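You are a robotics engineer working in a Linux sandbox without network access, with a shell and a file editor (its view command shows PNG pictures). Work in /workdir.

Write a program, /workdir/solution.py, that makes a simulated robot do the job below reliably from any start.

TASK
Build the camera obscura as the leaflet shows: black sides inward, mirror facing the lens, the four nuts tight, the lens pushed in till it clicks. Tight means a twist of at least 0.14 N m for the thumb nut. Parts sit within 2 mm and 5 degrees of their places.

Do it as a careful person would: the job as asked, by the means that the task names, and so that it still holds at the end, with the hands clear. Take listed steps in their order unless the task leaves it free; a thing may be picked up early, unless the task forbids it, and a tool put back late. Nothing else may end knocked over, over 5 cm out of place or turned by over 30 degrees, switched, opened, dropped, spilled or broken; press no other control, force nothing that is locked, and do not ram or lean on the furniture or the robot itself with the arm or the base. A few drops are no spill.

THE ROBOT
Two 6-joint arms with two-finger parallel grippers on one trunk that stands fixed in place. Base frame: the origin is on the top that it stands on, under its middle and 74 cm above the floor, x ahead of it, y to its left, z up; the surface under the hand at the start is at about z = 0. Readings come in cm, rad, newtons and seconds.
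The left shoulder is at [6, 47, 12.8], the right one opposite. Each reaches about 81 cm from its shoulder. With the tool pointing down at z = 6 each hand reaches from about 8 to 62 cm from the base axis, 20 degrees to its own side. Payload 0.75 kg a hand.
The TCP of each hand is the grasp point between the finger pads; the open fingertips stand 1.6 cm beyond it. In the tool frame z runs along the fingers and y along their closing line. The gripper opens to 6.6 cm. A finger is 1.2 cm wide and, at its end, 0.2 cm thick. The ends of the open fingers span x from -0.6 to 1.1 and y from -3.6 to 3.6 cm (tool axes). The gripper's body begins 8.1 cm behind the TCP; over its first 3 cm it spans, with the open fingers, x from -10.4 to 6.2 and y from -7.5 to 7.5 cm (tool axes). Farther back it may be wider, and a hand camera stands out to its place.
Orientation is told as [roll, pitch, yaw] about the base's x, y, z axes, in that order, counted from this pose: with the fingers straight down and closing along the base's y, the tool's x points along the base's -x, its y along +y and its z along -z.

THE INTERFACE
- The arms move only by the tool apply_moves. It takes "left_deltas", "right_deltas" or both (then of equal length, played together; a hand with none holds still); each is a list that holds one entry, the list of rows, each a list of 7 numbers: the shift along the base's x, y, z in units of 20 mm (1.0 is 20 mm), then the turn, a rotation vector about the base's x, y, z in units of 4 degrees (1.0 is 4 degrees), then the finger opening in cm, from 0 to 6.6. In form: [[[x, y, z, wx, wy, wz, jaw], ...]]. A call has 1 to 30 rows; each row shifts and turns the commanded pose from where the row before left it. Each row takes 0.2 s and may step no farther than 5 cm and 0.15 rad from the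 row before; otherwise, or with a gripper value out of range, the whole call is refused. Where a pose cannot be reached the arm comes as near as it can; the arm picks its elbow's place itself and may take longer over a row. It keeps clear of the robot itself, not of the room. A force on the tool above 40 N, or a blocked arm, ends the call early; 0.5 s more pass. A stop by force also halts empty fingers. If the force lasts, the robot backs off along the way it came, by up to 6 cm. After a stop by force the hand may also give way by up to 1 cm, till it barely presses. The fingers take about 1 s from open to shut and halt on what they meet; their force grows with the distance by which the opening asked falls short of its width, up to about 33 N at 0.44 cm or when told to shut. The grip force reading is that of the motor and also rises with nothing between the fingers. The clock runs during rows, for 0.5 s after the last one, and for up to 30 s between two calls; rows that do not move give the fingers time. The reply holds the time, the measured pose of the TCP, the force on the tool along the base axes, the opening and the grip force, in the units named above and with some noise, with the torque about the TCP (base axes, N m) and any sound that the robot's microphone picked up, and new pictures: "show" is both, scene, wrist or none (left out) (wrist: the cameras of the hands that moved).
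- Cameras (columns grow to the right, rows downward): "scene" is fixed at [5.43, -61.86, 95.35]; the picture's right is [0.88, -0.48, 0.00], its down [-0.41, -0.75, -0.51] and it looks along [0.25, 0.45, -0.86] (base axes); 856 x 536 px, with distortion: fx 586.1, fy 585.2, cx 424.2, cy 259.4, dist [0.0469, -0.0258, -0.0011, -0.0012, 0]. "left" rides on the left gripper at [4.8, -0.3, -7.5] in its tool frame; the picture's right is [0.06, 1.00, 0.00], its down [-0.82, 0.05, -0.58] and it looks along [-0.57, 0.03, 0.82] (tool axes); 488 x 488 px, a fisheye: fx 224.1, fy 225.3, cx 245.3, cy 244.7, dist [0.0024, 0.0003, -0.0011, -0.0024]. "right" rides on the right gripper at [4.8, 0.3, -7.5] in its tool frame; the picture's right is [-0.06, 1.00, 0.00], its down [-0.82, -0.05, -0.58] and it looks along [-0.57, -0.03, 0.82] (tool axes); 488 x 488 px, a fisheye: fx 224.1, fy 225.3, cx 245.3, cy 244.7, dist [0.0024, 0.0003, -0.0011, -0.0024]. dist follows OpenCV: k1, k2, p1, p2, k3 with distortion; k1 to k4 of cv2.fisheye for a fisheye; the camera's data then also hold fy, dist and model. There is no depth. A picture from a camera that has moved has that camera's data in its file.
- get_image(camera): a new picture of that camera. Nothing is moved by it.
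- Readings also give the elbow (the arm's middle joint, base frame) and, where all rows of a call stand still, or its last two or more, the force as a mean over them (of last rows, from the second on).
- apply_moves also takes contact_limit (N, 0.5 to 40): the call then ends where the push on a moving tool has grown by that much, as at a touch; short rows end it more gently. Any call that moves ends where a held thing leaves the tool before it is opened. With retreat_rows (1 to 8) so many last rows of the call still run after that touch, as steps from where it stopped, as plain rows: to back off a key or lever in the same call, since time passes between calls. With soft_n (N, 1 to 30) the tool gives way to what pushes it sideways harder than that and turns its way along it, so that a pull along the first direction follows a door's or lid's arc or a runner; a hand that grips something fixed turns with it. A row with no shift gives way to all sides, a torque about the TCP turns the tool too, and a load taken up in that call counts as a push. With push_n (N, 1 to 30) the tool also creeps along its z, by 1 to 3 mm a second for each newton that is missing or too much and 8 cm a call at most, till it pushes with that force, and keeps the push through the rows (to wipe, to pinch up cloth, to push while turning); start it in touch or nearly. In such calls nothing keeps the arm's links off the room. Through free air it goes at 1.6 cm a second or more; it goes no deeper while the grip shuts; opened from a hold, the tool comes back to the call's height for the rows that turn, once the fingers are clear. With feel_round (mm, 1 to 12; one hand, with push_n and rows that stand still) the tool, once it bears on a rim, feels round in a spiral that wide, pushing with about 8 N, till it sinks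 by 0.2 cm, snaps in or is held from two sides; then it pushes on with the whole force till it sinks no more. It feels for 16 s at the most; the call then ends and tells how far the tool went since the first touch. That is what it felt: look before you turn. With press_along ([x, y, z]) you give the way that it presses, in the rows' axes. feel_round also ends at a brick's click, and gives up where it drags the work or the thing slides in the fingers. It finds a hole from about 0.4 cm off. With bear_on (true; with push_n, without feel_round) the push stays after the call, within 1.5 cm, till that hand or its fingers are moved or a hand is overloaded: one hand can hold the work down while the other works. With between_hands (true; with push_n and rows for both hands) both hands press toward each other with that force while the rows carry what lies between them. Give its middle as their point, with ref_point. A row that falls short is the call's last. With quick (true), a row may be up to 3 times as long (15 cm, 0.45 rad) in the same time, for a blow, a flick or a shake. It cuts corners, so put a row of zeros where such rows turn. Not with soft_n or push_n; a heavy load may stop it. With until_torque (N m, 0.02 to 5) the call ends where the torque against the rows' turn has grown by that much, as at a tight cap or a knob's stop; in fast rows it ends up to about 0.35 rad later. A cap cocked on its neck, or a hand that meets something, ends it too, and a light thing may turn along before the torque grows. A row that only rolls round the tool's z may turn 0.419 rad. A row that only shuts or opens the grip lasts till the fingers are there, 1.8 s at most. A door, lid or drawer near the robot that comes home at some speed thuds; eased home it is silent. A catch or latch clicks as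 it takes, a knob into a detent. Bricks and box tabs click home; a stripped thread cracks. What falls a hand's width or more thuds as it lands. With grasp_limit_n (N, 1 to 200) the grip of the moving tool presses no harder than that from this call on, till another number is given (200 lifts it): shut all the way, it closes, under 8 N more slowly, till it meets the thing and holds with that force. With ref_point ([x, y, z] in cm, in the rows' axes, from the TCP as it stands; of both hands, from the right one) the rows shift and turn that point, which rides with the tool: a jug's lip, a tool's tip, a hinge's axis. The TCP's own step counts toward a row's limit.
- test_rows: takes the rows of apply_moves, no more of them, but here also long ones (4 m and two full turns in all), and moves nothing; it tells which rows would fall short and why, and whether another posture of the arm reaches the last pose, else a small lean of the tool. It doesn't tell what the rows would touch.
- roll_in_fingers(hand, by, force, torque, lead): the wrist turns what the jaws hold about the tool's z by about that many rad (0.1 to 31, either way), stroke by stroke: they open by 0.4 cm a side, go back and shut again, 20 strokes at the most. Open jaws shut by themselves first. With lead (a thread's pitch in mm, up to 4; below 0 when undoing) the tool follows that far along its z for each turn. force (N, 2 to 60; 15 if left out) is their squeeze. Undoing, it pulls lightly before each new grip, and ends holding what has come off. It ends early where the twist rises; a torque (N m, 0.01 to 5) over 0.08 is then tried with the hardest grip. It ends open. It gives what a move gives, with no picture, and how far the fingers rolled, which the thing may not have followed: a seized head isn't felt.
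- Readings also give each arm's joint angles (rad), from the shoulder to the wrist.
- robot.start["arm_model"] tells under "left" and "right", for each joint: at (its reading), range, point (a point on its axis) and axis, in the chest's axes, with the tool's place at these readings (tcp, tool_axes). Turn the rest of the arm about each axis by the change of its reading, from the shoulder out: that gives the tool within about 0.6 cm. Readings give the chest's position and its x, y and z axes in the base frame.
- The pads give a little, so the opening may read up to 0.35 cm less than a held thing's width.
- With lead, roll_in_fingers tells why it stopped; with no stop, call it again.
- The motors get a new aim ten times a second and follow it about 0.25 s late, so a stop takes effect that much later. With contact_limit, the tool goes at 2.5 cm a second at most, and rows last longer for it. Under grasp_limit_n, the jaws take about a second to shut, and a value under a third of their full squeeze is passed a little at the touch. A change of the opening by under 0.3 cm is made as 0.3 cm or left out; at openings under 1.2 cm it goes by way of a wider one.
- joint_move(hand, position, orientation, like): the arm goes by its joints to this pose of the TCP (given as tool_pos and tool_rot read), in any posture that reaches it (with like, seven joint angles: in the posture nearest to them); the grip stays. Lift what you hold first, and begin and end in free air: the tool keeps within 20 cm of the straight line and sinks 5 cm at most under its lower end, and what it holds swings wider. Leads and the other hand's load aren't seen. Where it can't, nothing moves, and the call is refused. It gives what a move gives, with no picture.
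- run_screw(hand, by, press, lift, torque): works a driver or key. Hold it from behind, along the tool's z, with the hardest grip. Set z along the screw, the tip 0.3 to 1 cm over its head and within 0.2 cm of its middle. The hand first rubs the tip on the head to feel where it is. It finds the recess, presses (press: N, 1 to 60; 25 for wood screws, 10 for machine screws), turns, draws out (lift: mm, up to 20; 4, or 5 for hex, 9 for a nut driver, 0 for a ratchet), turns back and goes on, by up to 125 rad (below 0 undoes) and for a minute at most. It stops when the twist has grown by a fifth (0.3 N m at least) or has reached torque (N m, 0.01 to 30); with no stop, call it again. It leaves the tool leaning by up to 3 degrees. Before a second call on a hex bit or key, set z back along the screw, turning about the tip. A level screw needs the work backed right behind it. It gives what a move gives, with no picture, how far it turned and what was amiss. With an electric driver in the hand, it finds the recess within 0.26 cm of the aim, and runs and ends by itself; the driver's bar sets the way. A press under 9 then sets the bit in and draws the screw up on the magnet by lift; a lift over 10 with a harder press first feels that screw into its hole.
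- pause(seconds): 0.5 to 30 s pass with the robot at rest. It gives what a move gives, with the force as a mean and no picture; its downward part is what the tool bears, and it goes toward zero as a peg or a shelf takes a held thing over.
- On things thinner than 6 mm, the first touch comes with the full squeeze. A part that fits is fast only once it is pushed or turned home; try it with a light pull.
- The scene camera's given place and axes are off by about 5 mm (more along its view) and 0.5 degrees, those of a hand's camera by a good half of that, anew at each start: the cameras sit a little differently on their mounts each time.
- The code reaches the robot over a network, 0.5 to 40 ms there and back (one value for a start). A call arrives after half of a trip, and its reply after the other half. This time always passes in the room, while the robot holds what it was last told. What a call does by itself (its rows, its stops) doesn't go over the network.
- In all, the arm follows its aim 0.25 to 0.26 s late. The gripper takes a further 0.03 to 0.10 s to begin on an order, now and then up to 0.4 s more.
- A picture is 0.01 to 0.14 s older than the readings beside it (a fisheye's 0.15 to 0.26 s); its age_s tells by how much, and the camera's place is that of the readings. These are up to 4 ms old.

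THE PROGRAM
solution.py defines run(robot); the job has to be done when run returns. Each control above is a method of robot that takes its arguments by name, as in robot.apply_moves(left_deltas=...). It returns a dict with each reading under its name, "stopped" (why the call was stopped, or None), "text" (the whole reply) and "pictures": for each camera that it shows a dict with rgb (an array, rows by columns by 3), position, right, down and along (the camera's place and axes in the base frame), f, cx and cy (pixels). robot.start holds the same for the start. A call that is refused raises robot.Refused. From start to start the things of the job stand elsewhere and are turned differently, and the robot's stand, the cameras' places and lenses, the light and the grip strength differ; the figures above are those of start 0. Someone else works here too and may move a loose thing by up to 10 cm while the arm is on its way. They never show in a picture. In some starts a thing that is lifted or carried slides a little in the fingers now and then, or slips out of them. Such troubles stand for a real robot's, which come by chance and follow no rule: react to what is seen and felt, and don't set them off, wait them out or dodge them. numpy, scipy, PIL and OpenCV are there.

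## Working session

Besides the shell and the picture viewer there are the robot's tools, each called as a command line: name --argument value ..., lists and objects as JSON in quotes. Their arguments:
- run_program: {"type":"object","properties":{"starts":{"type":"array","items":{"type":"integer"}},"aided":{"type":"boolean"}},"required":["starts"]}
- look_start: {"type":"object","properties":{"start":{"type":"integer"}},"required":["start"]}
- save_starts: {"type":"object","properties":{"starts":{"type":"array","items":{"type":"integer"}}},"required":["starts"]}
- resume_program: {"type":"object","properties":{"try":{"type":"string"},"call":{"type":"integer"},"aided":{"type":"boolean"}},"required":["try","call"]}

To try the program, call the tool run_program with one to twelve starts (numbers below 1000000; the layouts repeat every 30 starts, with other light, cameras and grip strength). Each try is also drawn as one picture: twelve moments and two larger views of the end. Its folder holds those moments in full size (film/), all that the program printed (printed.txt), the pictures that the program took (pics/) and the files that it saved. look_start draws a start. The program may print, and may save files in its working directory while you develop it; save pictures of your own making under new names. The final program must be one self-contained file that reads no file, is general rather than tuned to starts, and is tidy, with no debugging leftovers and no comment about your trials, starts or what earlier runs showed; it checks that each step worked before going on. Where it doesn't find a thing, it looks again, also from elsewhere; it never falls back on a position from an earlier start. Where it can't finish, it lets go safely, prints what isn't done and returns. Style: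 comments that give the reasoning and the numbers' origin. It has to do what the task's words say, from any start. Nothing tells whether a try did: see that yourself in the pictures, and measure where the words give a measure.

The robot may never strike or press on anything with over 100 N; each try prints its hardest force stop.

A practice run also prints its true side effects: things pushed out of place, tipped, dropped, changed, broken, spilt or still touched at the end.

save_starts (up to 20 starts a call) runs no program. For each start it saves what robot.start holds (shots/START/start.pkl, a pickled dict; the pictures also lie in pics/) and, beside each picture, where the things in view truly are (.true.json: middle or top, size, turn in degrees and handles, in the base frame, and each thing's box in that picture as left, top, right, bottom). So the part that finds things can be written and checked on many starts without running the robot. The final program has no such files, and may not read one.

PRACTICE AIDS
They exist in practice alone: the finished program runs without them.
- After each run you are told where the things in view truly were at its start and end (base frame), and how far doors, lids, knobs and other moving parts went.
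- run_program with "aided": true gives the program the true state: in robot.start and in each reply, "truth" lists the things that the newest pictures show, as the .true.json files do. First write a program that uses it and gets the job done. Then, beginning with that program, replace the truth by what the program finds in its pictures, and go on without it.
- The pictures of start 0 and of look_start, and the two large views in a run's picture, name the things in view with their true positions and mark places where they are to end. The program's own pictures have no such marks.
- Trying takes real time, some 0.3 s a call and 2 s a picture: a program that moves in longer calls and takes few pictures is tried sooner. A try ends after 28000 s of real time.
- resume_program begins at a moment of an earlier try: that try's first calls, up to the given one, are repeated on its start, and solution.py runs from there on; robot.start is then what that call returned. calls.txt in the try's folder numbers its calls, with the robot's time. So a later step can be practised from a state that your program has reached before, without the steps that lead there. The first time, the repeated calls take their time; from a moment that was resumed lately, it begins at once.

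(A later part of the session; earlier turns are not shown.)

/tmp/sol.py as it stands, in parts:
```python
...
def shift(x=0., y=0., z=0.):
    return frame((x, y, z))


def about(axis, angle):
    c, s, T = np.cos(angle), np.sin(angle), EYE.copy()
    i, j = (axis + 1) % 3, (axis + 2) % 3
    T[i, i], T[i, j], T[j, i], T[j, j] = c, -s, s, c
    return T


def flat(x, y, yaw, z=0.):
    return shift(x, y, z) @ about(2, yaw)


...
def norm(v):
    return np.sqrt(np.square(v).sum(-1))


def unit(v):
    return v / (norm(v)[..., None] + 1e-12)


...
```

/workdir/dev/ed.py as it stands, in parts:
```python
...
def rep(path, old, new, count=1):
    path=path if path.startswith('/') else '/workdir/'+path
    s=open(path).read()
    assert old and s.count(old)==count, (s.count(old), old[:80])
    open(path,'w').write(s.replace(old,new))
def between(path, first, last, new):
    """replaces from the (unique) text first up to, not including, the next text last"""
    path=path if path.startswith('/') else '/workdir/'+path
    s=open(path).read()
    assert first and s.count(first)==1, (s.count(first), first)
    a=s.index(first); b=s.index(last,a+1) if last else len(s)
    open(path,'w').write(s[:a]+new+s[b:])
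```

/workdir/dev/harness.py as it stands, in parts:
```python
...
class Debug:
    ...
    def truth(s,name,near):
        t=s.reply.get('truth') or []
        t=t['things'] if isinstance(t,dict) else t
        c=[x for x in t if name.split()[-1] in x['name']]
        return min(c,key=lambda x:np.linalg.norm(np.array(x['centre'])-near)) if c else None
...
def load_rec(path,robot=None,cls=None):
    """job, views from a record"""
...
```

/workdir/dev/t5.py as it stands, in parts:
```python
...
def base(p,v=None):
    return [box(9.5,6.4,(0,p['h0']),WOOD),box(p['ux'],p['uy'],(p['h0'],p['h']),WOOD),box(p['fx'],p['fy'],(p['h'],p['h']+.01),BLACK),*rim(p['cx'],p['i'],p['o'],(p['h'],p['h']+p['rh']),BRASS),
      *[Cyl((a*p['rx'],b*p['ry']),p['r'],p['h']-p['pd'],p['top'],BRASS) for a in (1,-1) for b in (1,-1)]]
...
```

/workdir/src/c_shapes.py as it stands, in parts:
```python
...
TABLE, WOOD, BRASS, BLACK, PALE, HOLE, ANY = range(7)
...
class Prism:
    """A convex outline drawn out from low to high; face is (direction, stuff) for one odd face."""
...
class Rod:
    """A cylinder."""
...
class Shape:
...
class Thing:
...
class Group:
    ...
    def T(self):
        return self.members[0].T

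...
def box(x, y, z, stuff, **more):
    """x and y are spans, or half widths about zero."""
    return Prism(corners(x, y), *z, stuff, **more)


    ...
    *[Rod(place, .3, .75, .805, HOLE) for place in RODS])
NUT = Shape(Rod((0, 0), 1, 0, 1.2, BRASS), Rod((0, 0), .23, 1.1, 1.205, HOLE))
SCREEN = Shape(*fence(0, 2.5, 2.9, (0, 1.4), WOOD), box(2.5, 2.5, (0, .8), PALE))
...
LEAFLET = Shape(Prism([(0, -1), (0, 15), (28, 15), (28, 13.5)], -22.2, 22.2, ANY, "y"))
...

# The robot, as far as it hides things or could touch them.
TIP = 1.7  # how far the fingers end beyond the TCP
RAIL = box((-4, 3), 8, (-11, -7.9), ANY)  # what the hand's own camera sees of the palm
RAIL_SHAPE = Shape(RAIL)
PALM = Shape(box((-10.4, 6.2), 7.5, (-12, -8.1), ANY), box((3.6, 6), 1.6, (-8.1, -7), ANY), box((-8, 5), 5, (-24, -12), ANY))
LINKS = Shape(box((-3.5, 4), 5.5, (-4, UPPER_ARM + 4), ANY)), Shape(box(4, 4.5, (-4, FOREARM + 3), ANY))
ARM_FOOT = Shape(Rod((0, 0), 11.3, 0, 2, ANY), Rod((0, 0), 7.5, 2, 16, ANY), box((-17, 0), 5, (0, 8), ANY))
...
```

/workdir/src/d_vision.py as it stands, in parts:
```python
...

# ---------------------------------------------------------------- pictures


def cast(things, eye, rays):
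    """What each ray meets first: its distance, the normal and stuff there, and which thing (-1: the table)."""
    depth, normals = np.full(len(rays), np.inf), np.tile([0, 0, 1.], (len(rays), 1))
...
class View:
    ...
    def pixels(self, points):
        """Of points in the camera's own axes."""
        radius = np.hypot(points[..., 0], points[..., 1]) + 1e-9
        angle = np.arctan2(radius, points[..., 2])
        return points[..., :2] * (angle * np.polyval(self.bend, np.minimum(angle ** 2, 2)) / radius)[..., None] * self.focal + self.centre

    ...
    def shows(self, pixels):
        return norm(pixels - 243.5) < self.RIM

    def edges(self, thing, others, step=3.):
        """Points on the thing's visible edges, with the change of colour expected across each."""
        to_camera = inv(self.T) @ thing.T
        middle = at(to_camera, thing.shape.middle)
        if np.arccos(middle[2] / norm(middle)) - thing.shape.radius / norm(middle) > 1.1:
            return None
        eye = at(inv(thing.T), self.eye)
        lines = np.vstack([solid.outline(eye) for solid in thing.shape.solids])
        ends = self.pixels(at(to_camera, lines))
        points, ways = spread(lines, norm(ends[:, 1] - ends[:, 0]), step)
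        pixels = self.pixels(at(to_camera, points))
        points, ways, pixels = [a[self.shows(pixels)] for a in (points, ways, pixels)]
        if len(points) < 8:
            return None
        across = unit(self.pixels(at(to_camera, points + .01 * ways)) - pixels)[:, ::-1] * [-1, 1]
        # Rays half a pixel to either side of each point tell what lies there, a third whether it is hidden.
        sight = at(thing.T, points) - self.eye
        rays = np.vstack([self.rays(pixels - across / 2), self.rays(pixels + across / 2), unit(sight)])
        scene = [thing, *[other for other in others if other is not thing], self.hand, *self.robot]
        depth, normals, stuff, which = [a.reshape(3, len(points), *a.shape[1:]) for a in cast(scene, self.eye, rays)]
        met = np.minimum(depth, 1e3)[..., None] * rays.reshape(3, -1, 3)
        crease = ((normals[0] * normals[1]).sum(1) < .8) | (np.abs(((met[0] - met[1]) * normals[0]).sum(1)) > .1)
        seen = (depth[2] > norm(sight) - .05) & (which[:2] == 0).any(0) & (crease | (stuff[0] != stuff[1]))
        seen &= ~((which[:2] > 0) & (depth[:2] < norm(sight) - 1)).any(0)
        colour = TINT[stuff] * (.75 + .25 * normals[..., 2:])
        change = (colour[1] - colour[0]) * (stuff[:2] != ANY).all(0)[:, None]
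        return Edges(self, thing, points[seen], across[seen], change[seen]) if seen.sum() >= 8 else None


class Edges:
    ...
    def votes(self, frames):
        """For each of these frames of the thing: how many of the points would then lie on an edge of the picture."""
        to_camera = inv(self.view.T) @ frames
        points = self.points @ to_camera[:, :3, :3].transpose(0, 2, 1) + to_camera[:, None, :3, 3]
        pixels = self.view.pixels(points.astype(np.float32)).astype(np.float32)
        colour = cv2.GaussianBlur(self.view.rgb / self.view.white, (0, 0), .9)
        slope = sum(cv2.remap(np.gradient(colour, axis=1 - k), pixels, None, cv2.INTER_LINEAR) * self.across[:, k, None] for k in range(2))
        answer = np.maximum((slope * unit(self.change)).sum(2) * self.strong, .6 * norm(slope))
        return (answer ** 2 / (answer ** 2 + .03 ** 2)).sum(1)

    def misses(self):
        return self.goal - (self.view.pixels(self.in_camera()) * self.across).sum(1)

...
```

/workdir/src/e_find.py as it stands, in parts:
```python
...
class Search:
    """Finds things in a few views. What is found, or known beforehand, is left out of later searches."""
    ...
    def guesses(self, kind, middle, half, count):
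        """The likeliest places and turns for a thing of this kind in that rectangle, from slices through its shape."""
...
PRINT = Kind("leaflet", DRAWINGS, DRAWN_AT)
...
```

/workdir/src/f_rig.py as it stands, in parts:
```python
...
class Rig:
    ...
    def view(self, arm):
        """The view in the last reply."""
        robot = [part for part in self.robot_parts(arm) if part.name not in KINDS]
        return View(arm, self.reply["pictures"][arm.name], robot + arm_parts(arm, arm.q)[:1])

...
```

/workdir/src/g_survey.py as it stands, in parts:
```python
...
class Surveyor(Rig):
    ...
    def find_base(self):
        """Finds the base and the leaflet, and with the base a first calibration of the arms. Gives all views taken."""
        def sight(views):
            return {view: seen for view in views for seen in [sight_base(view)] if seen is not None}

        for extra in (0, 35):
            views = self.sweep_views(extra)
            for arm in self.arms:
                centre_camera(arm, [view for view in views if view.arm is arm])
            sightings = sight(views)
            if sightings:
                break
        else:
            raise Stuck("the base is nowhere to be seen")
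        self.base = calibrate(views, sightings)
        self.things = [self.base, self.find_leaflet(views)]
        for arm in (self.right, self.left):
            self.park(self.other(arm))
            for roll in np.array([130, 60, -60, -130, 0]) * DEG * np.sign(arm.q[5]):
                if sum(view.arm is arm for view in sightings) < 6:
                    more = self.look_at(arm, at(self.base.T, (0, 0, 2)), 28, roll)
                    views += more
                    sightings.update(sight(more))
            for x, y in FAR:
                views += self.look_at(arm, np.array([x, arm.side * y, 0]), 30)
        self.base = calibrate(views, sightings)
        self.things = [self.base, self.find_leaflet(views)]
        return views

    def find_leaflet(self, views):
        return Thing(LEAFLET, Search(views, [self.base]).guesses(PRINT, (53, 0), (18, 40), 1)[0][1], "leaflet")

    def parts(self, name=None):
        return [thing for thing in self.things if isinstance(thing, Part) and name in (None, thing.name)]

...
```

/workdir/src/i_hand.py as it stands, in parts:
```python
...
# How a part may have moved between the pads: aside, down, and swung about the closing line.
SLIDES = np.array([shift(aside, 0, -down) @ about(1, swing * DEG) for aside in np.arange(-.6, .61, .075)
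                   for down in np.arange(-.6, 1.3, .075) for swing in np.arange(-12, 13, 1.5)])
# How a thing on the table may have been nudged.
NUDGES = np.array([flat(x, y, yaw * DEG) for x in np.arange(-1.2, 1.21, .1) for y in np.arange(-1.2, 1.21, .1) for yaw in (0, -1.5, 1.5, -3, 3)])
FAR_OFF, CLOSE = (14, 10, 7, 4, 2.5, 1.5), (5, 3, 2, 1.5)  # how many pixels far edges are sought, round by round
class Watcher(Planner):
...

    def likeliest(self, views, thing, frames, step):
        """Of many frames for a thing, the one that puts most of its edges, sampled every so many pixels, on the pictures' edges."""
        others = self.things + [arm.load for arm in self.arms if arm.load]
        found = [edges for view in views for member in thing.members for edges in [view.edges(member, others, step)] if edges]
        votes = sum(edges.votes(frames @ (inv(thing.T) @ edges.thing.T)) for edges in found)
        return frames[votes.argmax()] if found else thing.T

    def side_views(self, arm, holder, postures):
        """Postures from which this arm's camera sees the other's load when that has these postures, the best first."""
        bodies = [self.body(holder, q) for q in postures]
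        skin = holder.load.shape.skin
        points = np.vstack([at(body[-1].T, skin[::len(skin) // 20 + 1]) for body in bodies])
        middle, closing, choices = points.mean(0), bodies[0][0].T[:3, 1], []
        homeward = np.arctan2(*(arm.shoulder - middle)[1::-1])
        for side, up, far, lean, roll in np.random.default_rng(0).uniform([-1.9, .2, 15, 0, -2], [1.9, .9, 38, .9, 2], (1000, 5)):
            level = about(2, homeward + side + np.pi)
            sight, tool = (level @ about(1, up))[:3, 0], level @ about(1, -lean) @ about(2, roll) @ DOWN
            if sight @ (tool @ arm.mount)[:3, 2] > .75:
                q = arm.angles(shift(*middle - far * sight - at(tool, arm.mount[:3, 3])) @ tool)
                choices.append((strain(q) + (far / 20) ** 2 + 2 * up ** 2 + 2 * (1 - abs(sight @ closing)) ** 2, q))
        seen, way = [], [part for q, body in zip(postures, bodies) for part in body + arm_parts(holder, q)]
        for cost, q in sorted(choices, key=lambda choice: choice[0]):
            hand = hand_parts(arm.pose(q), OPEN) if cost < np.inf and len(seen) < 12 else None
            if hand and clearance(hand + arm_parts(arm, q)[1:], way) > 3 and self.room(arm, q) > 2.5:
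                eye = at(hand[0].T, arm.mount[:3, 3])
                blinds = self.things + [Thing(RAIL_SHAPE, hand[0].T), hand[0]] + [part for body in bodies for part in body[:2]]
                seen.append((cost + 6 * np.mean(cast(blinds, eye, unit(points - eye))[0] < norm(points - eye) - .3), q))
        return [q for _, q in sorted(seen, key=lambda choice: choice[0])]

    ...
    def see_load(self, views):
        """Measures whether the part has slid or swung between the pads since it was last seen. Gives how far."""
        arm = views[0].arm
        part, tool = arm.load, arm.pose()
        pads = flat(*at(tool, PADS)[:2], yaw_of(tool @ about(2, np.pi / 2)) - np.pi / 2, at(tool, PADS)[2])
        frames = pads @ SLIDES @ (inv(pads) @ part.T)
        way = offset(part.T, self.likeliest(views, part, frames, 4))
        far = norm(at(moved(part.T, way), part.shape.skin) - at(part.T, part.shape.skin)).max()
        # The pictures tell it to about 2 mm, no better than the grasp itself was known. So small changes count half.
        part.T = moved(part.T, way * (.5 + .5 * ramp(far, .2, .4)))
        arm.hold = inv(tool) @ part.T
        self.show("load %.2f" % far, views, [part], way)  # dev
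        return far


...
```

```bash
cd /workdir; cat src/e_find.py; cat dev/stub_main.py
```

```text
from d_vision import *

# ---------------------------------------------------------------- finding things

CELL = .5  # the search grid, cm
COARSE = np.stack(np.meshgrid(*[np.arange(1., 488, 3)] * 2), -1).reshape(-1, 2)  # every third pixel
EDGE = ANY + 1
# How well what is seen (columns: table, wood, brass, black, pale, an edge) suits what is expected (rows).
SUITS = np.array([[1, 0, 0, 0, .6, 0], [0, 1, .5, .5, 0, 0], [0, .4, 1, .2, 0, 0], [0, .3, .1, 1, 0, 0], [.4, 0, 0, 0, 1, 0],
                  [0, 1, .5, 1, 0, 0], [.7, .6, .8, .7, .8, 0], [0, 0, 0, 0, 0, 1]], np.float32)
ON_TABLE = np.array([3, 3, .03, .002, .002, .5])  # how far a thing on the table may shift and turn in a fit
IN_STAND = np.array([3, 3, .05, .03, .004, .5])  # a panel can lean in its slot


def ramp(value, low, high):
    return np.clip((value - low) / (high - low), 0, 1)


def stuff_seen(view):
    """For each pixel, how much it looks like table, wood, brass, black, pale glass and an edge."""
    def hues(colour):
        return np.log(colour[..., 0] / colour[..., 1]), np.log(colour[..., 1] / colour[..., 2]), colour[..., 1]

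    colour = (cv2.GaussianBlur(view.rgb.astype(np.float32), (0, 0), .6) + 4) / (view.white + 4)
    # The lamps differ in colour, so the table's own tint is followed across the picture.
    red, yellow, light = hues(colour[::8, ::8])
    plain = ((np.abs(red) < .1) & (np.abs(yellow) < .2) & (light > .6)).astype(np.float32)
    tint = (cv2.GaussianBlur(colour[::8, ::8] * plain[..., None], (0, 0), 6) + .01) / (cv2.GaussianBlur(plain, (0, 0), 6) + .01)[..., None]
    red, yellow, light = hues(colour / cv2.resize(tint, colour.shape[:2]))
    brass = ramp(yellow - red, .08, .25) * ramp(yellow, .15, .3)
    wood = ramp(red, .08, .18) * (1 - brass)
    black = ramp(light, .48, .33) * (1 - brass - wood)
    pale = ramp(yellow, -.04, -.1) * ramp(light, .7, .85) * (1 - brass - wood)
    edge = ramp(cv2.morphologyEx(np.log(light), cv2.MORPH_GRADIENT, np.ones((5, 5))), .12, .4)
    return np.stack([1 - wood - brass - black - pale, wood, brass, black, pale, edge], -1)


def apart(a, b):
    return norm(a.middle - b.middle) > (5 if a.name == b.name == "stand" else 1.5) and clearance([a], [b], 0) > -.3


class Search:
    """Finds things in a few views. What is found, or known beforehand, is left out of later searches."""

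    def __init__(self, views, known):
        self.views, self.known, self.doubts = views, [], []
        self.stuff = {view: (stuff_seen(view) * 255).astype(np.uint8) for view in views}
        self.rays = {view: view.rays(COARSE).astype(np.float32) for view in views}
        self.unexplained = {view: view.shows(COARSE) for view in views}
        for view in views:
            self.hide(view, [view.hand, *view.robot])
        self.add(*known)

    def hide(self, view, things):
        covered = (cast(things, view.eye, self.rays[view])[3] >= 0).reshape(163, 163).astype(np.uint8)
        self.unexplained[view] &= cv2.dilate(covered, np.ones((3, 3))).ravel() == 0

    def add(self, *things):
        self.known += things
        for view in self.views:
            self.hide(view, things)

    def layer(self, xs, ys, z):
        """For each stuff, how well the points at this height suit it, over all views that see them."""
        points = np.stack(np.broadcast_arrays(xs[None], ys[:, None], z), -1).astype(np.float32)
        total = np.tile(np.float32([.12, .03, .03, .03, .03, .03]), (*points.shape[:2], 1))
        for view in self.views:
            near = (30 / norm(points - view.eye)) ** 2
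            some = near > .25
            pixels = np.clip(view.project(points[some]) + .5, 0, 487).astype(int)
            weight = near[some] * self.unexplained[view][pixels[:, 1] // 3 * 163 + pixels[:, 0] // 3] / 255
            total[some] += self.stuff[view][pixels[:, 1], pixels[:, 0]] * weight[:, None]
        return (total / total[..., :5].sum(2, keepdims=True)) @ SUITS.T

    def table(self):
        """The middle and the half sizes of the table, whose two ends lie otherwise from start to start."""
        ys = np.arange(50., 80)
        ends = [side * ys[np.argmax(np.r_[np.median(self.layer(np.arange(15., 50), side * ys, 0)[..., TABLE], 1)[:-1] < .5, True])] for side in (1, -1)]
        return (TABLE_MIDDLE, np.mean(ends)), (TABLE_HALF, np.ptp(ends) / 2 - 2)

    def guesses(self, kind, middle, half, count):
        """The likeliest places and turns for a thing of this kind in that rectangle, from slices through its shape."""
        pad = kind.pad
        xs, ys = [np.arange(-int(h / CELL) - pad, int(h / CELL) + pad + 1) * CELL + m for m, h in zip(middle, half)]
        score = np.zeros((len(kind.yaws), len(ys), len(xs)), np.float32)
        for z, stencils in kind.stencils.items():
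            suits = cv2.split(self.layer(xs, ys, z))
            for number, stuff, stencil in stencils:
                score[number] += cv2.filter2D(suits[stuff], -1, stencil)
        score, found = score[:, pad:-pad, pad:-pad], []
        for _ in range(count):
            k, j, i = np.unravel_index(score.argmax(), score.shape)
            found.append((score[k, j, i], flat(xs[pad + i], ys[pad + j], kind.yaws[k])))
            score[np.abs(wrap(kind.yaws - kind.yaws[k])) < .4, max(j - 4, 0):j + 5, max(i - 4, 0):i + 5] = 0
        return found

    def cover(self, thing, view):
        """Over the unexplained pixels that the thing would cover: their number, how they suit it, and how the table."""
        _, _, stuff, which = cast([thing], view.eye, self.rays[view])
        some = (which == 0) & self.unexplained[view]
        x, y = COARSE[some].astype(int).T
        seen = self.stuff[view][y, x] / 255
        return np.array([some.sum(), (seen * SUITS[stuff[some]]).sum(), seen[:, TABLE].sum()])

    def judge(self, part):
        """Fits a guess to the edges in its best views. Gives how well it then suits them (0 to 1), and how much it explains."""
        covers = {view: self.cover(part, view)[0] for view in self.views if norm(part.middle - view.eye) < 55}
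        views = [view for view in sorted(covers, key=covers.get)[-6:] if covers[view] > 8]
        edges = adjust(views, {part: part.kind.play}, self.known + part.support(), (6, 4, 2.5, 1.5))
        count, suited, bare = sum([self.cover(part, view) for view in views], np.array([1, 0, 0]))
        part.marks = agreement(edges), suited / count  # dev
        return (2 * agreement(edges) + suited / count) / 3, suited - bare

    def find(self, kinds, tipped, least):
        """One part for each entry of kinds, as far as they earn at least that mark. Kinds that look alike compete for what is seen."""
        judged, found, wanted = [], [], [kind.name for kind in kinds]
        poses = [pose for kind in dict.fromkeys(kinds) for pose in [kind] + TIPPED[kind.name] * tipped]
        for kind in poses:
            for score, T in self.guesses(kind, *self.table, kind.tries * wanted.count(kind.name) + 2):
                parts = [Part(kind, T @ about(2, turned) @ kind.rest) for turned in kind.turns if score > .45]
                judged += [(*self.judge(part), part) for part in parts]
                for part in parts: part.score = score  # dev
        for mark, _, part in sorted(judged, key=lambda entry: -entry[0] * (entry[1] if len(poses) > 1 else 1)):
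            whole = [part, *part.support()]
            if part.name in wanted and all(apart(thing, other) for thing in whole for other in self.known):
                if mark > least:
                    found.append(part)
                    wanted.remove(part.name)
                    self.add(*whole)
                else:
                    self.doubts.append((mark, part))
        self.judged = judged  # dev
        return found

    def riddles(self, kinds, fixed, visited):
        """Places that are worth a closer look: the best doubtful guesses for these kinds, and those that look least like bare table."""
        xs, ys = [np.arange(m - h + 2, m + h - 2, CELL) for m, h in zip(*self.table)]
        points = np.stack(np.broadcast_arrays(xs[None], ys[:, None], .7), -1)
        odd = self.layer(xs, ys, .7) @ (np.eye(EDGE + 1)[EDGE] - np.eye(EDGE + 1)[TABLE]) + 1
        for thing in self.known + fixed:
            odd[thing.shape.distance(at(inv(thing.T), points.reshape(-1, 3))).reshape(odd.shape) < 1.5] = 0
        names = {kind.name for kind in kinds}
        odd, found = cv2.GaussianBlur(odd, (0, 0), 1.5), []
        for mark, part in self.doubts:
            odd += mark * (part.name in names) * (norm(points[..., :2] - part.middle[:2]) < .5)
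        for _ in range(min(len(kinds), 3) + 1):
            for point in visited + found:
                odd[norm(points[..., :2] - point[:2]) < 7] = 0
            found.append(points[np.unravel_index(odd.argmax(), odd.shape)] + [0, 0, 2])
        return found


class Part(Thing):
    def __init__(self, kind, T):
        super().__init__(kind.shape, T, kind.name)
        self.become(kind, T)

    def become(self, kind, T):
        """It now lies at T, in the pose of that kind."""
        self.kind, self.T, self.pivot = kind, T, frame(axes=kind.rest[:3, :3].T)

    def support(self):
        """The stand or cradle that it comes in."""
        return [Thing(self.kind.stand, flat(*self.T[:2, 3], yaw_of(self.T)), "stand")] if self.kind.stand else []


class Kind:
    """A kind of part in one pose: its shape, the heights at which slices tell it best, and the turn after which these look the same.

    turns are those that only its edges or faces tell apart; height is where it rests in its stand.
    """

    def __init__(self, name, shape, slices, period=360, turns=(0,), count=1, stand=None, height=0, play=ON_TABLE, tries=4,
                 edges=False, tipped=None):
        self.name, self.shape, self.slices, self.turns, self.count = name, shape, slices, np.multiply(turns, DEG), count
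        self.stand, self.rest, self.play, self.tries, self.edges = stand, shift(z=height), play, tries, edges
        if tipped is not None:
            self.rest = shift(*-at(tipped, shape.middle)[:2], -lowest(Thing(shape, tipped))) @ tipped
        self.yaws = np.arange(0, period, min(30, 5 * max(1, round(12 / shape.radius)))) * DEG
        self.pad = int((norm(at(self.rest, shape.skin)[:, :2]).max() + 2.2) / CELL)

    def stencils(self):
        """For each slice, turn and stuff: where that stuff belongs. The part, its upper edges and the table round it count alike."""
        grid = np.stack(np.meshgrid(*[np.arange(-self.pad, self.pad + 1) * CELL] * 2), -1).reshape(-1, 2)
        wires = self.shape.skin[self.shape.distance(self.shape.skin + .1 * self.rest[2, :3]) > .03]
        stencils = {z: [] for z in self.slices}
        for number, yaw in enumerate(self.yaws):
            masks = []
            for z in self.slices:
                points = at(inv(about(2, yaw) @ self.rest), np.c_[grid, np.full(len(grid), z)])
                distance, stuff = np.full(len(grid), np.inf), np.full(len(grid), -1)
                for solid in self.shape.solids:
                    gap = solid.distance(points)
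                    distance, stuff = np.minimum(distance, gap), np.where(gap < .1, np.ravel(solid.stuff)[0], stuff)
                stuff[(distance > .6) & (distance < 1.7)] = TABLE
                if self.edges:
                    stuff[norm(points[:, None] - wires).min(1) < .36] = EDGE
                masks += [(z, one, stuff == one) for one in np.unique(stuff[stuff >= 0])]
            groups = [one if one in (TABLE, EDGE) else WOOD for _, one, _ in masks]
            for (z, one, mask), group in zip(masks, groups):
                total = len(set(groups)) * sum(other.sum() for (_, _, other), its in zip(masks, groups) if its == group)
                stencils[z].append((number, one, (mask / total).reshape(2 * self.pad + 1, -1).astype(np.float32)))
        return stencils


PANELS = dict(period=180, turns=(0, 180), stand=STAND, height=.8, play=IN_STAND, tries=3, edges=True)
KINDS = {kind.name: kind for kind in (
    Kind("base", BASE, (FLOOR,)),
    Kind("top plate", PLATE, (.75,), period=180, turns=(0, 180), tries=2),
    Kind("side panel", SIDE, (7.3, 8.35), count=2, **PANELS),
    Kind("lens board", BOARD, (7.3, 8.35), **PANELS),
    Kind("end panel", END, (7.3, 8.35), **PANELS),
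    Kind("hood", HOOD, (1.8, 4.8)),
    Kind("mirror block", MIRROR, (.85, 2.6, 4.4, 6.1), tries=6, edges=True),
    Kind("lens", LENS, (2.55, 3.55), stand=CRADLE, height=2.55, play=np.array([3, 3, .05, .001, .005, .5]), tries=8),
    Kind("screen", SCREEN, (.75, 1.35), period=90, edges=True),
    Kind("post", POST, (2, 7.5), period=90, count=4),
    Kind("nut", NUT, (.8,), period=1, count=4, tries=2))}
QUARTER = np.pi / 2
# The other poses in which a part can lie on the table, once it has fallen or been put down.
TIPPED = {name: [] for name in KINDS} | {
    "post": [Kind("post", POST, (2.1,), 180, (0, 180), tipped=about(1, QUARTER) @ about(2, roll)) for roll in (0, 2 * QUARTER)],
    "mirror block": [Kind("mirror block", MIRROR, slices, edges=True, tipped=tipped) for slices, tipped in (
        ((2.7, 5.3), about(0, QUARTER)), ((2.7, 5.3), about(0, -QUARTER)), ((.85, 2.6, 4.4), about(1, QUARTER)),
        ((.85, 2.2, 3.6), about(1, -135.5 * DEG)))],
    "nut": [Kind("nut", NUT, (1, 1.6), 180, tipped=about(0, QUARTER))],
    "lens": [Kind("lens", LENS, (1.9, 2.9), tries=8, tipped=about(1, 1.5 * DEG)),
             Kind("lens", LENS, (2, 4.6), 1, tipped=about(1, -QUARTER)), Kind("lens", LENS, (2, 3.4), 1, tipped=about(1, QUARTER))]}
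PRINT = Kind("leaflet", DRAWINGS, DRAWN_AT)
PRINT.yaws = np.arange(-20, 21, 2) * DEG  # it faces the robot
# Large, clear things are sought first; each line's kinds are sought together.
FAMILIES = [["base"], ["top plate"], ["hood"], ["lens"], ["post"], ["side panel", "lens board", "end panel"], ["screen"], ["mirror block"], ["nut"]]
TABLE_MIDDLE, TABLE_HALF = 32, 39.5  # along x, from its near edge to the wall


def sight_base(view):
    """The base as this one picture shows it, in the camera's own axes, however wrongly that is placed; or None."""
    kind = KINDS["base"]
    # Within about 40 degrees of straight down, the camera's unknown tilt hardly changes how the base looks.
    score, T = Search([view], []).guesses(kind, view.eye[:2], (26, 26), 1)[0]
    fits = []
    for half_turn in (EYE, about(2, np.pi)) if score > .66 else ():
        base = Part(kind, T @ half_turn)
        edges = adjust([view], {base: np.array([2, 2, 2, .08, .08, .1])}, [], (12, 9, 6, 4, 2.5, 1.5))
        if edges and edges[0].strong.sum() > 200 and agreement(edges) > .55:
            fits.append((agreement(edges), inv(view.T) @ base.T))
    return max(fits, key=lambda fit: fit[0], default=(0, None))[1]


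def calibrate(views, sightings):
    """Finds the arms' errors that make all sightings of the base agree, and gives the base."""
    def alike(A, B):
        return norm(offset(A, B)[:3]) < 7 and norm(offset(A, B)[3:]) < 15 * DEG

    frames = [view.T @ T for view, T in sightings.items()]
    usual = max(frames, key=lambda A: sum(alike(A, B) for B in frames))
    base = Part(KINDS["base"], flat(*usual[:2, 3], yaw_of(usual)))
    good = [view for view, T in zip(sightings, frames) if alike(T, usual)]
    for view in good:  # each camera starts where it sees the base rightly; the fit shares that out among the joints
        view.slack = untwist(twist(view.slack) @ inv(view.T) @ base.T @ inv(sightings[view]))
        view.place()
    adjust(good, {base: ON_TABLE}, [], (6, 4, 3, 2, 1.5), calibrate=True)
    for view in views:
        view.place()
    return base
import os; os.environ['OPENBLAS_NUM_THREADS']='1'
import sys; sys.path.insert(0,'/workdir/dev')
from harness import *
from j_job import *
class J(Job,Debug): pass
@quiet
def run(robot):
    job=J(Counting(robot))
    try:
        job.build(); say('BUILT',job.reply['clock'])
    except (Stuck,Trouble,robot.Refused) as reason:
        print(traceback.format_exc()); save(job,'fail'); say('STOPPED',reason,len(job.open_seats),job.reply['clock'])
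    job.rest()
```

```bash
cd /workdir; cat dev/harness.py; cat dev/t51.py; ls /tmp/bench*; ls runs | tail -15
```

```text
"""Development only: runs the steps, counts calls, pickles the state after each step."""
import sys,os,time,pickle,traceback,glob
sys.path.insert(0,'/workdir/src'); sys.setrecursionlimit(10000)
import numpy as np
np.set_printoptions(precision=2,suppress=True,linewidth=200)
class Counting:
    def __init__(s,robot,n=0): s.r=robot; s.n=n; s.start=robot.start; s.Refused=robot.Refused; s.log=[]
    def __getattr__(s,k):
        f=getattr(s.r,k)
        def g(**a):
            r=f(**a); s.n+=1
            return r
        return g
def save(job,name):
    r=job.robot; d=dict(job.__dict__,robot=None,views=None,judged=None)
    pickle.dump((r.n,d),open(f'{name}.pkl','wb'))
    print(f'[{name}] call {r.n} t={job.reply["clock"]:.0f} cpu={time.process_time():.0f}',flush=True)
def load(path,robot=None,cls=None):
    n,job=pickle.load(open(path,'rb'))
    if cls: d=job if isinstance(job,dict) else job.__dict__; job=cls.__new__(cls); job.__dict__.update(d)
    if robot: job.robot=Counting(robot,n)
    import e_find
    for t in job.things+[a.load for a in job.arms if a.load]:
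        if t.name in e_find.KINDS: t.shape=t.kind.shape
    return job
def start_no(): return int(os.getcwd().split('start')[-1].split('_')[0])
import copyreg,e_find
def _kind(name,n=0): return ([e_find.KINDS[name]]+e_find.TIPPED[name])[n]
copyreg.pickle(e_find.Kind,lambda k:(_kind,(k.name,([e_find.KINDS[k.name]]+e_find.TIPPED[k.name]).index(k))))
def _shape(name):
    import c_shapes; return getattr(c_shapes,name)
_NAMES={id(v):k for k,v in vars(e_find).items() if isinstance(v,e_find.Shape)}
copyreg.pickle(e_find.Shape,lambda s:(_shape,(_NAMES[id(s)],)) if id(s) in _NAMES else (e_find.Shape,tuple(s.solids)))
class Debug:
    """mixed into the job while developing"""
    def record(s,tag,views,**more):
        d=dict(s.__dict__,robot=None,views=None,judged=None,reply=dict(s.reply,pictures=None))
        pickle.dump((d,views,more),open(f'rec_{s.robot.n:04d}_{tag}.pkl','wb'))
    def truth(s,name,near):
        t=s.reply.get('truth') or []
        t=t['things'] if isinstance(t,dict) else t
        c=[x for x in t if name.split()[-1] in x['name']]
        return min(c,key=lambda x:np.linalg.norm(np.array(x['centre'])-near)) if c else None
    def check(s,part,T,size,off):
        t=s.truth(part.name,part.middle); b=s.truth('base',s.base.middle); tz='?'
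        if t: tz='%.1f t%s'%(t['centre'][2]-(T[2,3]+part.shape.middle[2]),t['tilt'])
        say(' ?%.2f'%size,(off[:3]*10).round().astype(int),(off[3:]*57.3).round().astype(int),tz)
    def keep(s,name): save(s,name)
    def say(s,*a): say(*a,'#%d'%s.robot.n)
    def tell(s,tag,arm,tool=None,point=None):
        from a_geo import offset,DEG,at,inv,frame
        r=s.reply; m=''
        if tool is not None:
            p=arm.hold[:3,3] if arm.load else (0,0,1)
            B=s.base.T[:3,:3] if arm.load else np.eye(3)
            m='off mm %s deg %s'%(np.round((at(arm.pose(),p)-at(tool,p))@B*10,1),np.round(offset(tool,arm.pose())[3:]@B/DEG,1))
        print(f'   {s.robot.n:3d} {tag} {m} Fz {r[arm.name+"_wrist_force"][2]} gap {arm.gap}',flush=True)
    def show(s,tag,views,things,six=None):
        import dv,u,cv2
        from a_geo import DEG
        print(f'   {s.robot.n:3d} {tag}','' if six is None else 'mm %s deg %s'%(np.round(six[:3]*10,1),np.round(six[3:]/DEG,1)),flush=True)
        for view in views:
            others=[t for t in s.things+[a.load for a in s.arms] if t and t not in things]
            im=dv.overlay(view,things,others,size=390); cv2.putText(im,f'{s.robot.n} {tag}',(3,14),0,.5,(255,0,255),1)
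            k=len(glob.glob('dbg_*.png')); u.save(f'dbg_{k:03d}_{s.robot.n}.png',im)

def quiet(f):
    """prints go to log.txt; only say() reaches the tool's reply"""
    def run(robot):
        import cv2; cv2.setNumThreads(1)
        out=sys.stdout; sys.stdout=open('log.txt','w',buffering=1)
        try: f(robot)
        except Exception as e:
            print(traceback.format_exc()); print(traceback.format_exc()[-200:],file=out)
            tb=e.__traceback__; job=None
            while tb:
                x=tb.tb_frame.f_locals.get('self'); job=x if 'arms' in getattr(x,'__dict__',()) else job; tb=tb.tb_next
            if job: save(job,'fail')
        finally:
            sys.stdout=out
            print('\n'.join(SAID)[-200:])
    return run
SAID=[]
def say(*a): t=' '.join(map(str,a)); SAID.append(t); print(t)

def load_rec(path,robot=None,cls=None):
    """job, views from a record"""
    path=glob.glob('/workdir/runs/'+path)[0]
    d,views,more=pickle.load(open(path,'rb'))
    job=cls.__new__(cls); job.__dict__.update(d); job.more=more
    n=int(path.split('rec_')[-1].split('_')[0])
    if robot: job.robot=Counting(robot,n)
    else: job.robot=type('R',(),dict(n=n))()
    return job,views
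def seat_of(job,arm):
    from h_plan import STEPS; from a_geo import norm,offset
    T=arm.pose()@arm.hold
    return min(((s,F) for st in STEPS for s in st if s.name==arm.load.name for F in s.frames),key=lambda p:norm(offset(job.base.T@p[1],T)*[1,1,0,3,3,3]))
def _tried(s,text,best): print(text,' '.join(s.told))
Debug.tried=_tried
"""bench for see_load: caches per record the vote terms over SLIDES"""
import os; os.environ['OPENBLAS_NUM_THREADS']='1'
from harness import *
from j_job import *
cv2.setNumThreads(1)
class J(Job,Debug): pass
def truthT(job,t): return flat(*t['centre'][:2],t['yaw']*DEG)
def maps(view):
    colour=cv2.GaussianBlur(view.rgb/view.white,(0,0),.9)
    g=np.stack([np.gradient(colour,axis=1),np.gradient(colour,axis=0)],-1)
    return colour,g
def proj(view,points,frames):
    to=inv(view.T)@frames
    p=points@to[:,:3,:3].transpose(0,2,1)+to[:,None,:3,3]
    return view.pixels(p.astype(np.float32)).astype(np.float32)
def interior(view,thing,others):
    rays=view.rays(COARSE)
    depth,normals,stuff,which=cast([thing,*[o for o in others if o is not thing],view.hand,*view.robot],view.eye,rays)
    face=np.where((which==0)&(stuff!=ANY)&view.shows(COARSE),1+stuff*100+np.round(normals@[3,5,7],0)*0,0).reshape(163,163).astype(np.float32)
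    n=normals.reshape(163,163,3).astype(np.float32); d=np.minimum(depth,99).reshape(163,163).astype(np.float32)
    k=np.ones((3,3))
    ok=(face>0)&(cv2.morphologyEx(face,cv2.MORPH_GRADIENT,k)==0)&(cv2.morphologyEx(n,cv2.MORPH_GRADIENT,k).max(2)<.6)&(cv2.morphologyEx(d,cv2.MORPH_GRADIENT,k)<1.5)
    ok[1::2]=False; ok[:,1::2]=False
    ok=ok.ravel()
    return at(inv(thing.T),view.eye+rays[ok]*depth[ok,None]),stuff[ok]
def terms(job,views,part,frames):
    others=job.things+[a.load for a in job.arms if a.load]; out=[]
    for view in views:
        colour,g=maps(view); Z=np.zeros(len(frames)); row=dict(n=0,m=0,v0=Z,vlog=Z,clut=Z,clutlog=Z,col=Z)
        e=view.edges(part,others,4)
        scale=1/(colour.mean(2)+.15)
        if e:
            px=proj(view,e.points,frames)
            slope=sum(cv2.remap(g[...,k],px,None,cv2.INTER_LINEAR)*e.across[:,k,None] for k in range(2))
            a=np.maximum((slope*unit(e.change)).sum(2)*e.strong,.6*norm(slope))
            row['v0']=(a**2/(a**2+.03**2)).sum(1); row['n']=len(e.points)
            a=a*cv2.remap(scale,px,None,cv2.INTER_LINEAR)
            row['vlog']=(a**2/(a**2+.05**2)).sum(1)
        P,stuff=interior(view,part,others)
        if len(P):
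            px=proj(view,P,frames); m=np.sqrt((g**2).sum((2,3))); row['m']=len(P)
            row['clut']=cv2.remap(cv2.GaussianBlur((m**2/(m**2+.06**2)).astype(np.float32),(0,0),1.2),px,None,cv2.INTER_LINEAR).sum(1)
            m=m*scale
            row['clutlog']=cv2.remap(cv2.GaussianBlur((m**2/(m**2+.12**2)).astype(np.float32),(0,0),1.2),px,None,cv2.INTER_LINEAR).sum(1)
        out.append({k:np.float32(v) for k,v in row.items()})
    return out
if __name__=='__main__':
    res=[]; fs=sorted(glob.glob('/workdir/runs/062_*/rec_*_build.pkl'))[int(sys.argv[1])::2]
    for f in fs:
        job,views=load_rec(f[14:],None,J); arm=views[0].arm; part=arm.load
        if not part: continue
        t=job.truth(part.name if part.name!='lens' else 'in its barrel',part.middle) or job.truth('lens',part.middle); b=job.truth('base',job.base.middle)
        if not t or not b or norm(np.array(t['centre'])-part.middle)>5: continue
        true=at(job.base.T@inv(truthT(job,b)),t['centre'])
        tool=arm.pose(); pads=flat(*at(tool,PADS)[:2],yaw_of(tool@about(2,np.pi/2))-np.pi/2,at(tool,PADS)[2])
        frames=pads@SLIDES@(inv(pads)@part.T)
        mids=frames[:,:3,:3]@part.shape.middle+frames[:,:3,3]
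        err=((mids-true)@pads[:3,:3]).astype(np.float32); tilt=np.degrees(np.arccos(np.clip(frames[:,2,2],-1,1))).astype(np.float32)
        res.append(dict(f=f[14:],name=part.name,err=err,tilt=tilt,ttilt=t['tilt'],terms=terms(job,views,part,frames),h=lowest(part)))
    pickle.dump(res,open(f'/tmp/bench{sys.argv[1]}.pkl','wb'))
/tmp/bench0.pkl
/tmp/bench1.pkl
060_start28
060_start29
061_start23
062_start30
062_start35
062_start36
062_start39
062_start41
062_start45
062_start47
062_start48
062_start50
062_start51
062_start53
062_start58
```

```bash
cd /workdir/dev && cat > p1.py <<'EOF'
from ed import *
rep('src/e_find.py','''COARSE = np.stack(np.meshgrid(*[np.arange(1., 488, 3)] * 2), -1).reshape(-1, 2)  # every third pixel
''','')
rep('src/d_vision.py','''# ---------------------------------------------------------------- pictures

''','''# ---------------------------------------------------------------- pictures

COARSE = np.stack(np.meshgrid(*[np.arange(1., 488, 3)] * 2), -1).reshape(-1, 2)  # every third pixel

''')
rep('src/d_vision.py','''    def edges(self, thing, others, step=3.):''','''    def slopes(self):
        """How fast the colour changes along the rows and the columns, as a share of the brightness, so that black on black shows."""
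        colour = cv2.GaussianBlur(self.rgb / self.white, (0, 0), .9)
        return [np.gradient(colour, axis=axis) / (colour.mean(2, keepdims=True) + .15) for axis in (1, 0)]

    def places(self, points, frames):
        """The pixels of a thing's points, for each of these frames of it."""
        to_camera = inv(self.T) @ frames
        points = points @ to_camera[:, :3, :3].transpose(0, 2, 1) + to_camera[:, None, :3, 3]
        return self.pixels(points.astype(np.float32)).astype(np.float32)

    def scene(self, thing, others):
        return [thing, *[other for other in others if other is not thing], self.hand, *self.robot]

    def clutter(self, thing, others, frames):
        """For each of these frames of the thing: how many points of its plain faces, one in 36 pixels, would lie on an edge of the picture."""
        rays = self.rays(COARSE)
        depth, normals, stuff, which = cast(self.scene(thing, others), self.eye, rays)
        own = (which == 0) & (stuff != ANY) & self.shows(COARSE)
        surface = np.c_[own * (2 + 2 * stuff), np.minimum(depth, 99) / 1.5, normals / .6].astype(np.float32).reshape(163, 163, -1)
        even = np.max([cv2.morphologyEx(layer, cv2.MORPH_GRADIENT, np.ones((3, 3))) for layer in cv2.split(surface)], 0) < 1
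        some = own & even.ravel() & (COARSE % 6 == 1).all(1)
        if not some.any():
            return 0
        steep = np.square(self.slopes()).sum((0, 3))
        edges = cv2.GaussianBlur(steep / (steep + .12 ** 2), (0, 0), 1.2)
        return cv2.remap(edges, self.places(at(inv(thing.T), self.eye + rays[some] * depth[some, None]), frames), None, cv2.INTER_LINEAR).sum(1)

    def edges(self, thing, others, step=3.):''')
rep('src/d_vision.py','''        scene = [thing, *[other for other in others if other is not thing], self.hand, *self.robot]
        depth, normals, stuff, which = [a.reshape(3, len(points), *a.shape[1:]) for a in cast(scene, self.eye, rays)]
''','''        depth, normals, stuff, which = [a.reshape(3, len(points), *a.shape[1:]) for a in cast(self.scene(thing, others), self.eye, rays)]
''')
between('src/d_vision.py','''        to_camera = inv(self.view.T) @ frames
''','''    def misses(self)''','''        pixels = self.view.places(self.points, frames)
        slope = sum(cv2.remap(slopes, pixels, None, cv2.INTER_LINEAR) * self.across[:, k, None] for k, slopes in enumerate(self.view.slopes()))
        answer = np.maximum((slope * unit(self.change)).sum(2) * self.strong, .6 * norm(slope))
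        return (answer ** 2 / (answer ** 2 + .05 ** 2)).sum(1)

''')
rep('src/i_hand.py','''SLIDES = np.array([shift(aside, 0, -down) @ about(1, swing * DEG) for aside in np.arange(-.6, .61, .075)
                   for down in np.arange(-.6, 1.3, .075) for swing in np.arange(-12, 13, 1.5)])
''','''SLIDES = np.array([shift(aside, 0, -down) @ about(1, swing * DEG) for aside in np.arange(-.6, .61, .075)
                   for down in np.arange(-.6, 1.3, .075) for swing in np.arange(-12, 13, 1.5)])
SLIDE_SIZES = np.hypot(norm(SLIDES[:, :3, 3]), 3 * SLIDES[:, 0, 2])
''')
between('src/i_hand.py','''    def likeliest(self''','''    def side_views''','''    def likeliest(self, views, thing, frames, step, doubts=None):
        """Of many frames for a thing, the one that puts most of its edges, sampled every so many pixels, on the pictures' edges.

        doubts gives each frame the share of these that it forfeits beforehand; the faces then have to look plain too.
        """
        others = self.things + [arm.load for arm in self.arms if arm.load]
        found = [edges for view in views for member in thing.members for edges in [view.edges(member, others, step)] if edges]
        votes = sum(edges.votes(frames @ (inv(thing.T) @ edges.thing.T)) for edges in found)
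        if doubts is not None:
            votes -= sum(doubts * len(edges.points) + 4 * edges.view.clutter(thing, others, frames) for edges in found)
        return frames[votes.argmax()] if found else thing.T

''')
rep('src/i_hand.py','self.likeliest(views, part, frames, 4))','self.likeliest(views, part, frames, 4, .04 * np.minimum(SLIDE_SIZES, .8)))')
rep('src/c_shapes.py','NUT = Shape(Rod((0, 0), 1, 0, 1.2, BRASS)','NUT = Shape(Rod((0, 0), 1.045, 0, 1.2, BRASS)')
rep('src/c_shapes.py','''PALM = Shape(box((-10.4, 6.2), 7.5, (-12, -8.1), ANY), box((3.6, 6), 1.6, (-8.1, -7), ANY), box((-8, 5), 5, (-24, -12), ANY))
''','''PALM = Shape(box(3.6, 7.5, (-12.5, -8.1), ANY), box((-10.4, 6.2), 2.7, (-14.5, -8.1), ANY),
             box((3.6, 6.2), 1.6, (-8.1, -6.6), ANY), box(5, 5, (-24, -12), ANY))
ROLLING_PALM = Shape(Rod((0, 0), 10.8, -14.5, -8.1, ANY), box(5, 5, (-24, -12), ANY))
''')
rep('src/c_shapes.py','''
# The robot, as far as it hides things or could touch them.''','''# The far left corner of the table holds a crock of pencils and is kept clear of; y counts from the table's left end.
CORNER = Shape(Prism([(63.5, -14), (67, -18), (80, -18), (80, 20), (63.5, 20)], 0, 24, ANY))

# The robot, as far as it hides things or could touch them.''')
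rep('src/g_survey.py','''        self.things = [self.base, self.find_leaflet(views)]
''','''        self.things = [self.base, *self.find_furnishings(views)]
''',2)
between('src/g_survey.py','''    def find_leaflet(self''','''    def parts(self''','''    def find_furnishings(self, views):
        """The leaflet, and the table's corner with the crock."""
        search = Search(views, [self.base])
        (_, middle), (_, half) = search.table
        return Thing(LEAFLET, search.guesses(PRINT, (53, 0), (18, 40), 1)[0][1], "leaflet"), Thing(CORNER, shift(y=middle + half + 2), "crock")

''')
EOF
python p1.py && cd ../src && python -c "import j_job" && cd ../dev && cat > t59.py <<'EOF'
"""check new see_load against truth on 062 records"""
import os; os.environ['OPENBLAS_NUM_THREADS']='1'
from harness import *
from j_job import *
cv2.setNumThreads(1)
class J(Job,Debug):
    def show(s,*a): pass
res={}
for f in sorted(glob.glob('/workdir/runs/%s_*/rec_*_build.pkl'%sys.argv[1]))[int(sys.argv[2])::int(sys.argv[3])]:
    job,views=load_rec(f[14:],None,J); arm=views[0].arm; part=arm.load
    if not part: continue
    part.shape=part.kind.shape
    t=job.truth(part.name if part.name!='lens' else 'in its barrel',part.middle) or job.truth('lens',part.middle); b=job.truth('base',job.base.middle)
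    if not t or not b or norm(np.array(t['centre'])-part.middle)>5: continue
    true=at(job.base.T@inv(flat(*b['centre'][:2],b['yaw']*DEG)),t['centre'])
    t0=time.process_time(); job.see_load(views); dt=time.process_time()-t0
    res.setdefault(part.name,[]).append([*(part.middle-true)*10,dt])
for k,v in res.items():
    v=np.array(v); print(k,len(v),'mean',v.mean(0),'sd',v.std(0),'max',np.abs(v).max(0))
EOF
time python t59.py 062 0 5
```

```text
mirror block 17 mean [ -3.14   2.05 -19.41   1.03] sd [12.68  3.71 17.95  0.3 ] max [26.9   9.6  44.89  1.97]
post 18 mean [-0.04 -0.08  0.23  0.73] sd [0.48 0.81 0.57 0.14] max [1.25 1.62 1.58 0.99]
side panel 14 mean [ 0.31 -0.25 -0.07  0.77] sd [0.43 0.43 0.45 0.14] max [1.07 0.87 0.91 1.01]
lens board 5 mean [ 0.06 -0.05  0.26  0.67] sd [0.66 0.99 0.55 0.03] max [1.01 1.71 1.02 0.71]
nut 8 mean [ 0.91 -0.36  0.79  0.22] sd [0.7  0.61 0.71 0.02] max [2.57 1.66 1.8  0.25]
screen 5 mean [ 0.16  0.13 -0.09  1.26] sd [0.45 0.77 0.53 0.12] max [0.9  1.52 0.84 1.43]
top plate 3 mean [ 1.05 -0.69 -0.08  2.33] sd [1.43 0.31 0.45 0.65] max [3.07 1.01 0.72 3.17]
hood 3 mean [0.56 1.   0.07 0.9 ] sd [0.6  0.3  0.08 0.1 ] max [1.18 1.41 0.16 1.05]
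lens 5 mean [-16.44   2.3   -0.3    0.63] sd [26.24 16.37  3.26  0.07] max [46.44 25.88  5.99  0.72]
end panel 4 mean [ 0.46 -0.41  0.04  0.5 ] sd [0.45 0.3  0.63 0.08] max [0.99 0.9  1.05 0.59]
real	1m8.926s
user	0m58.364s
sys	0m10.304s
```

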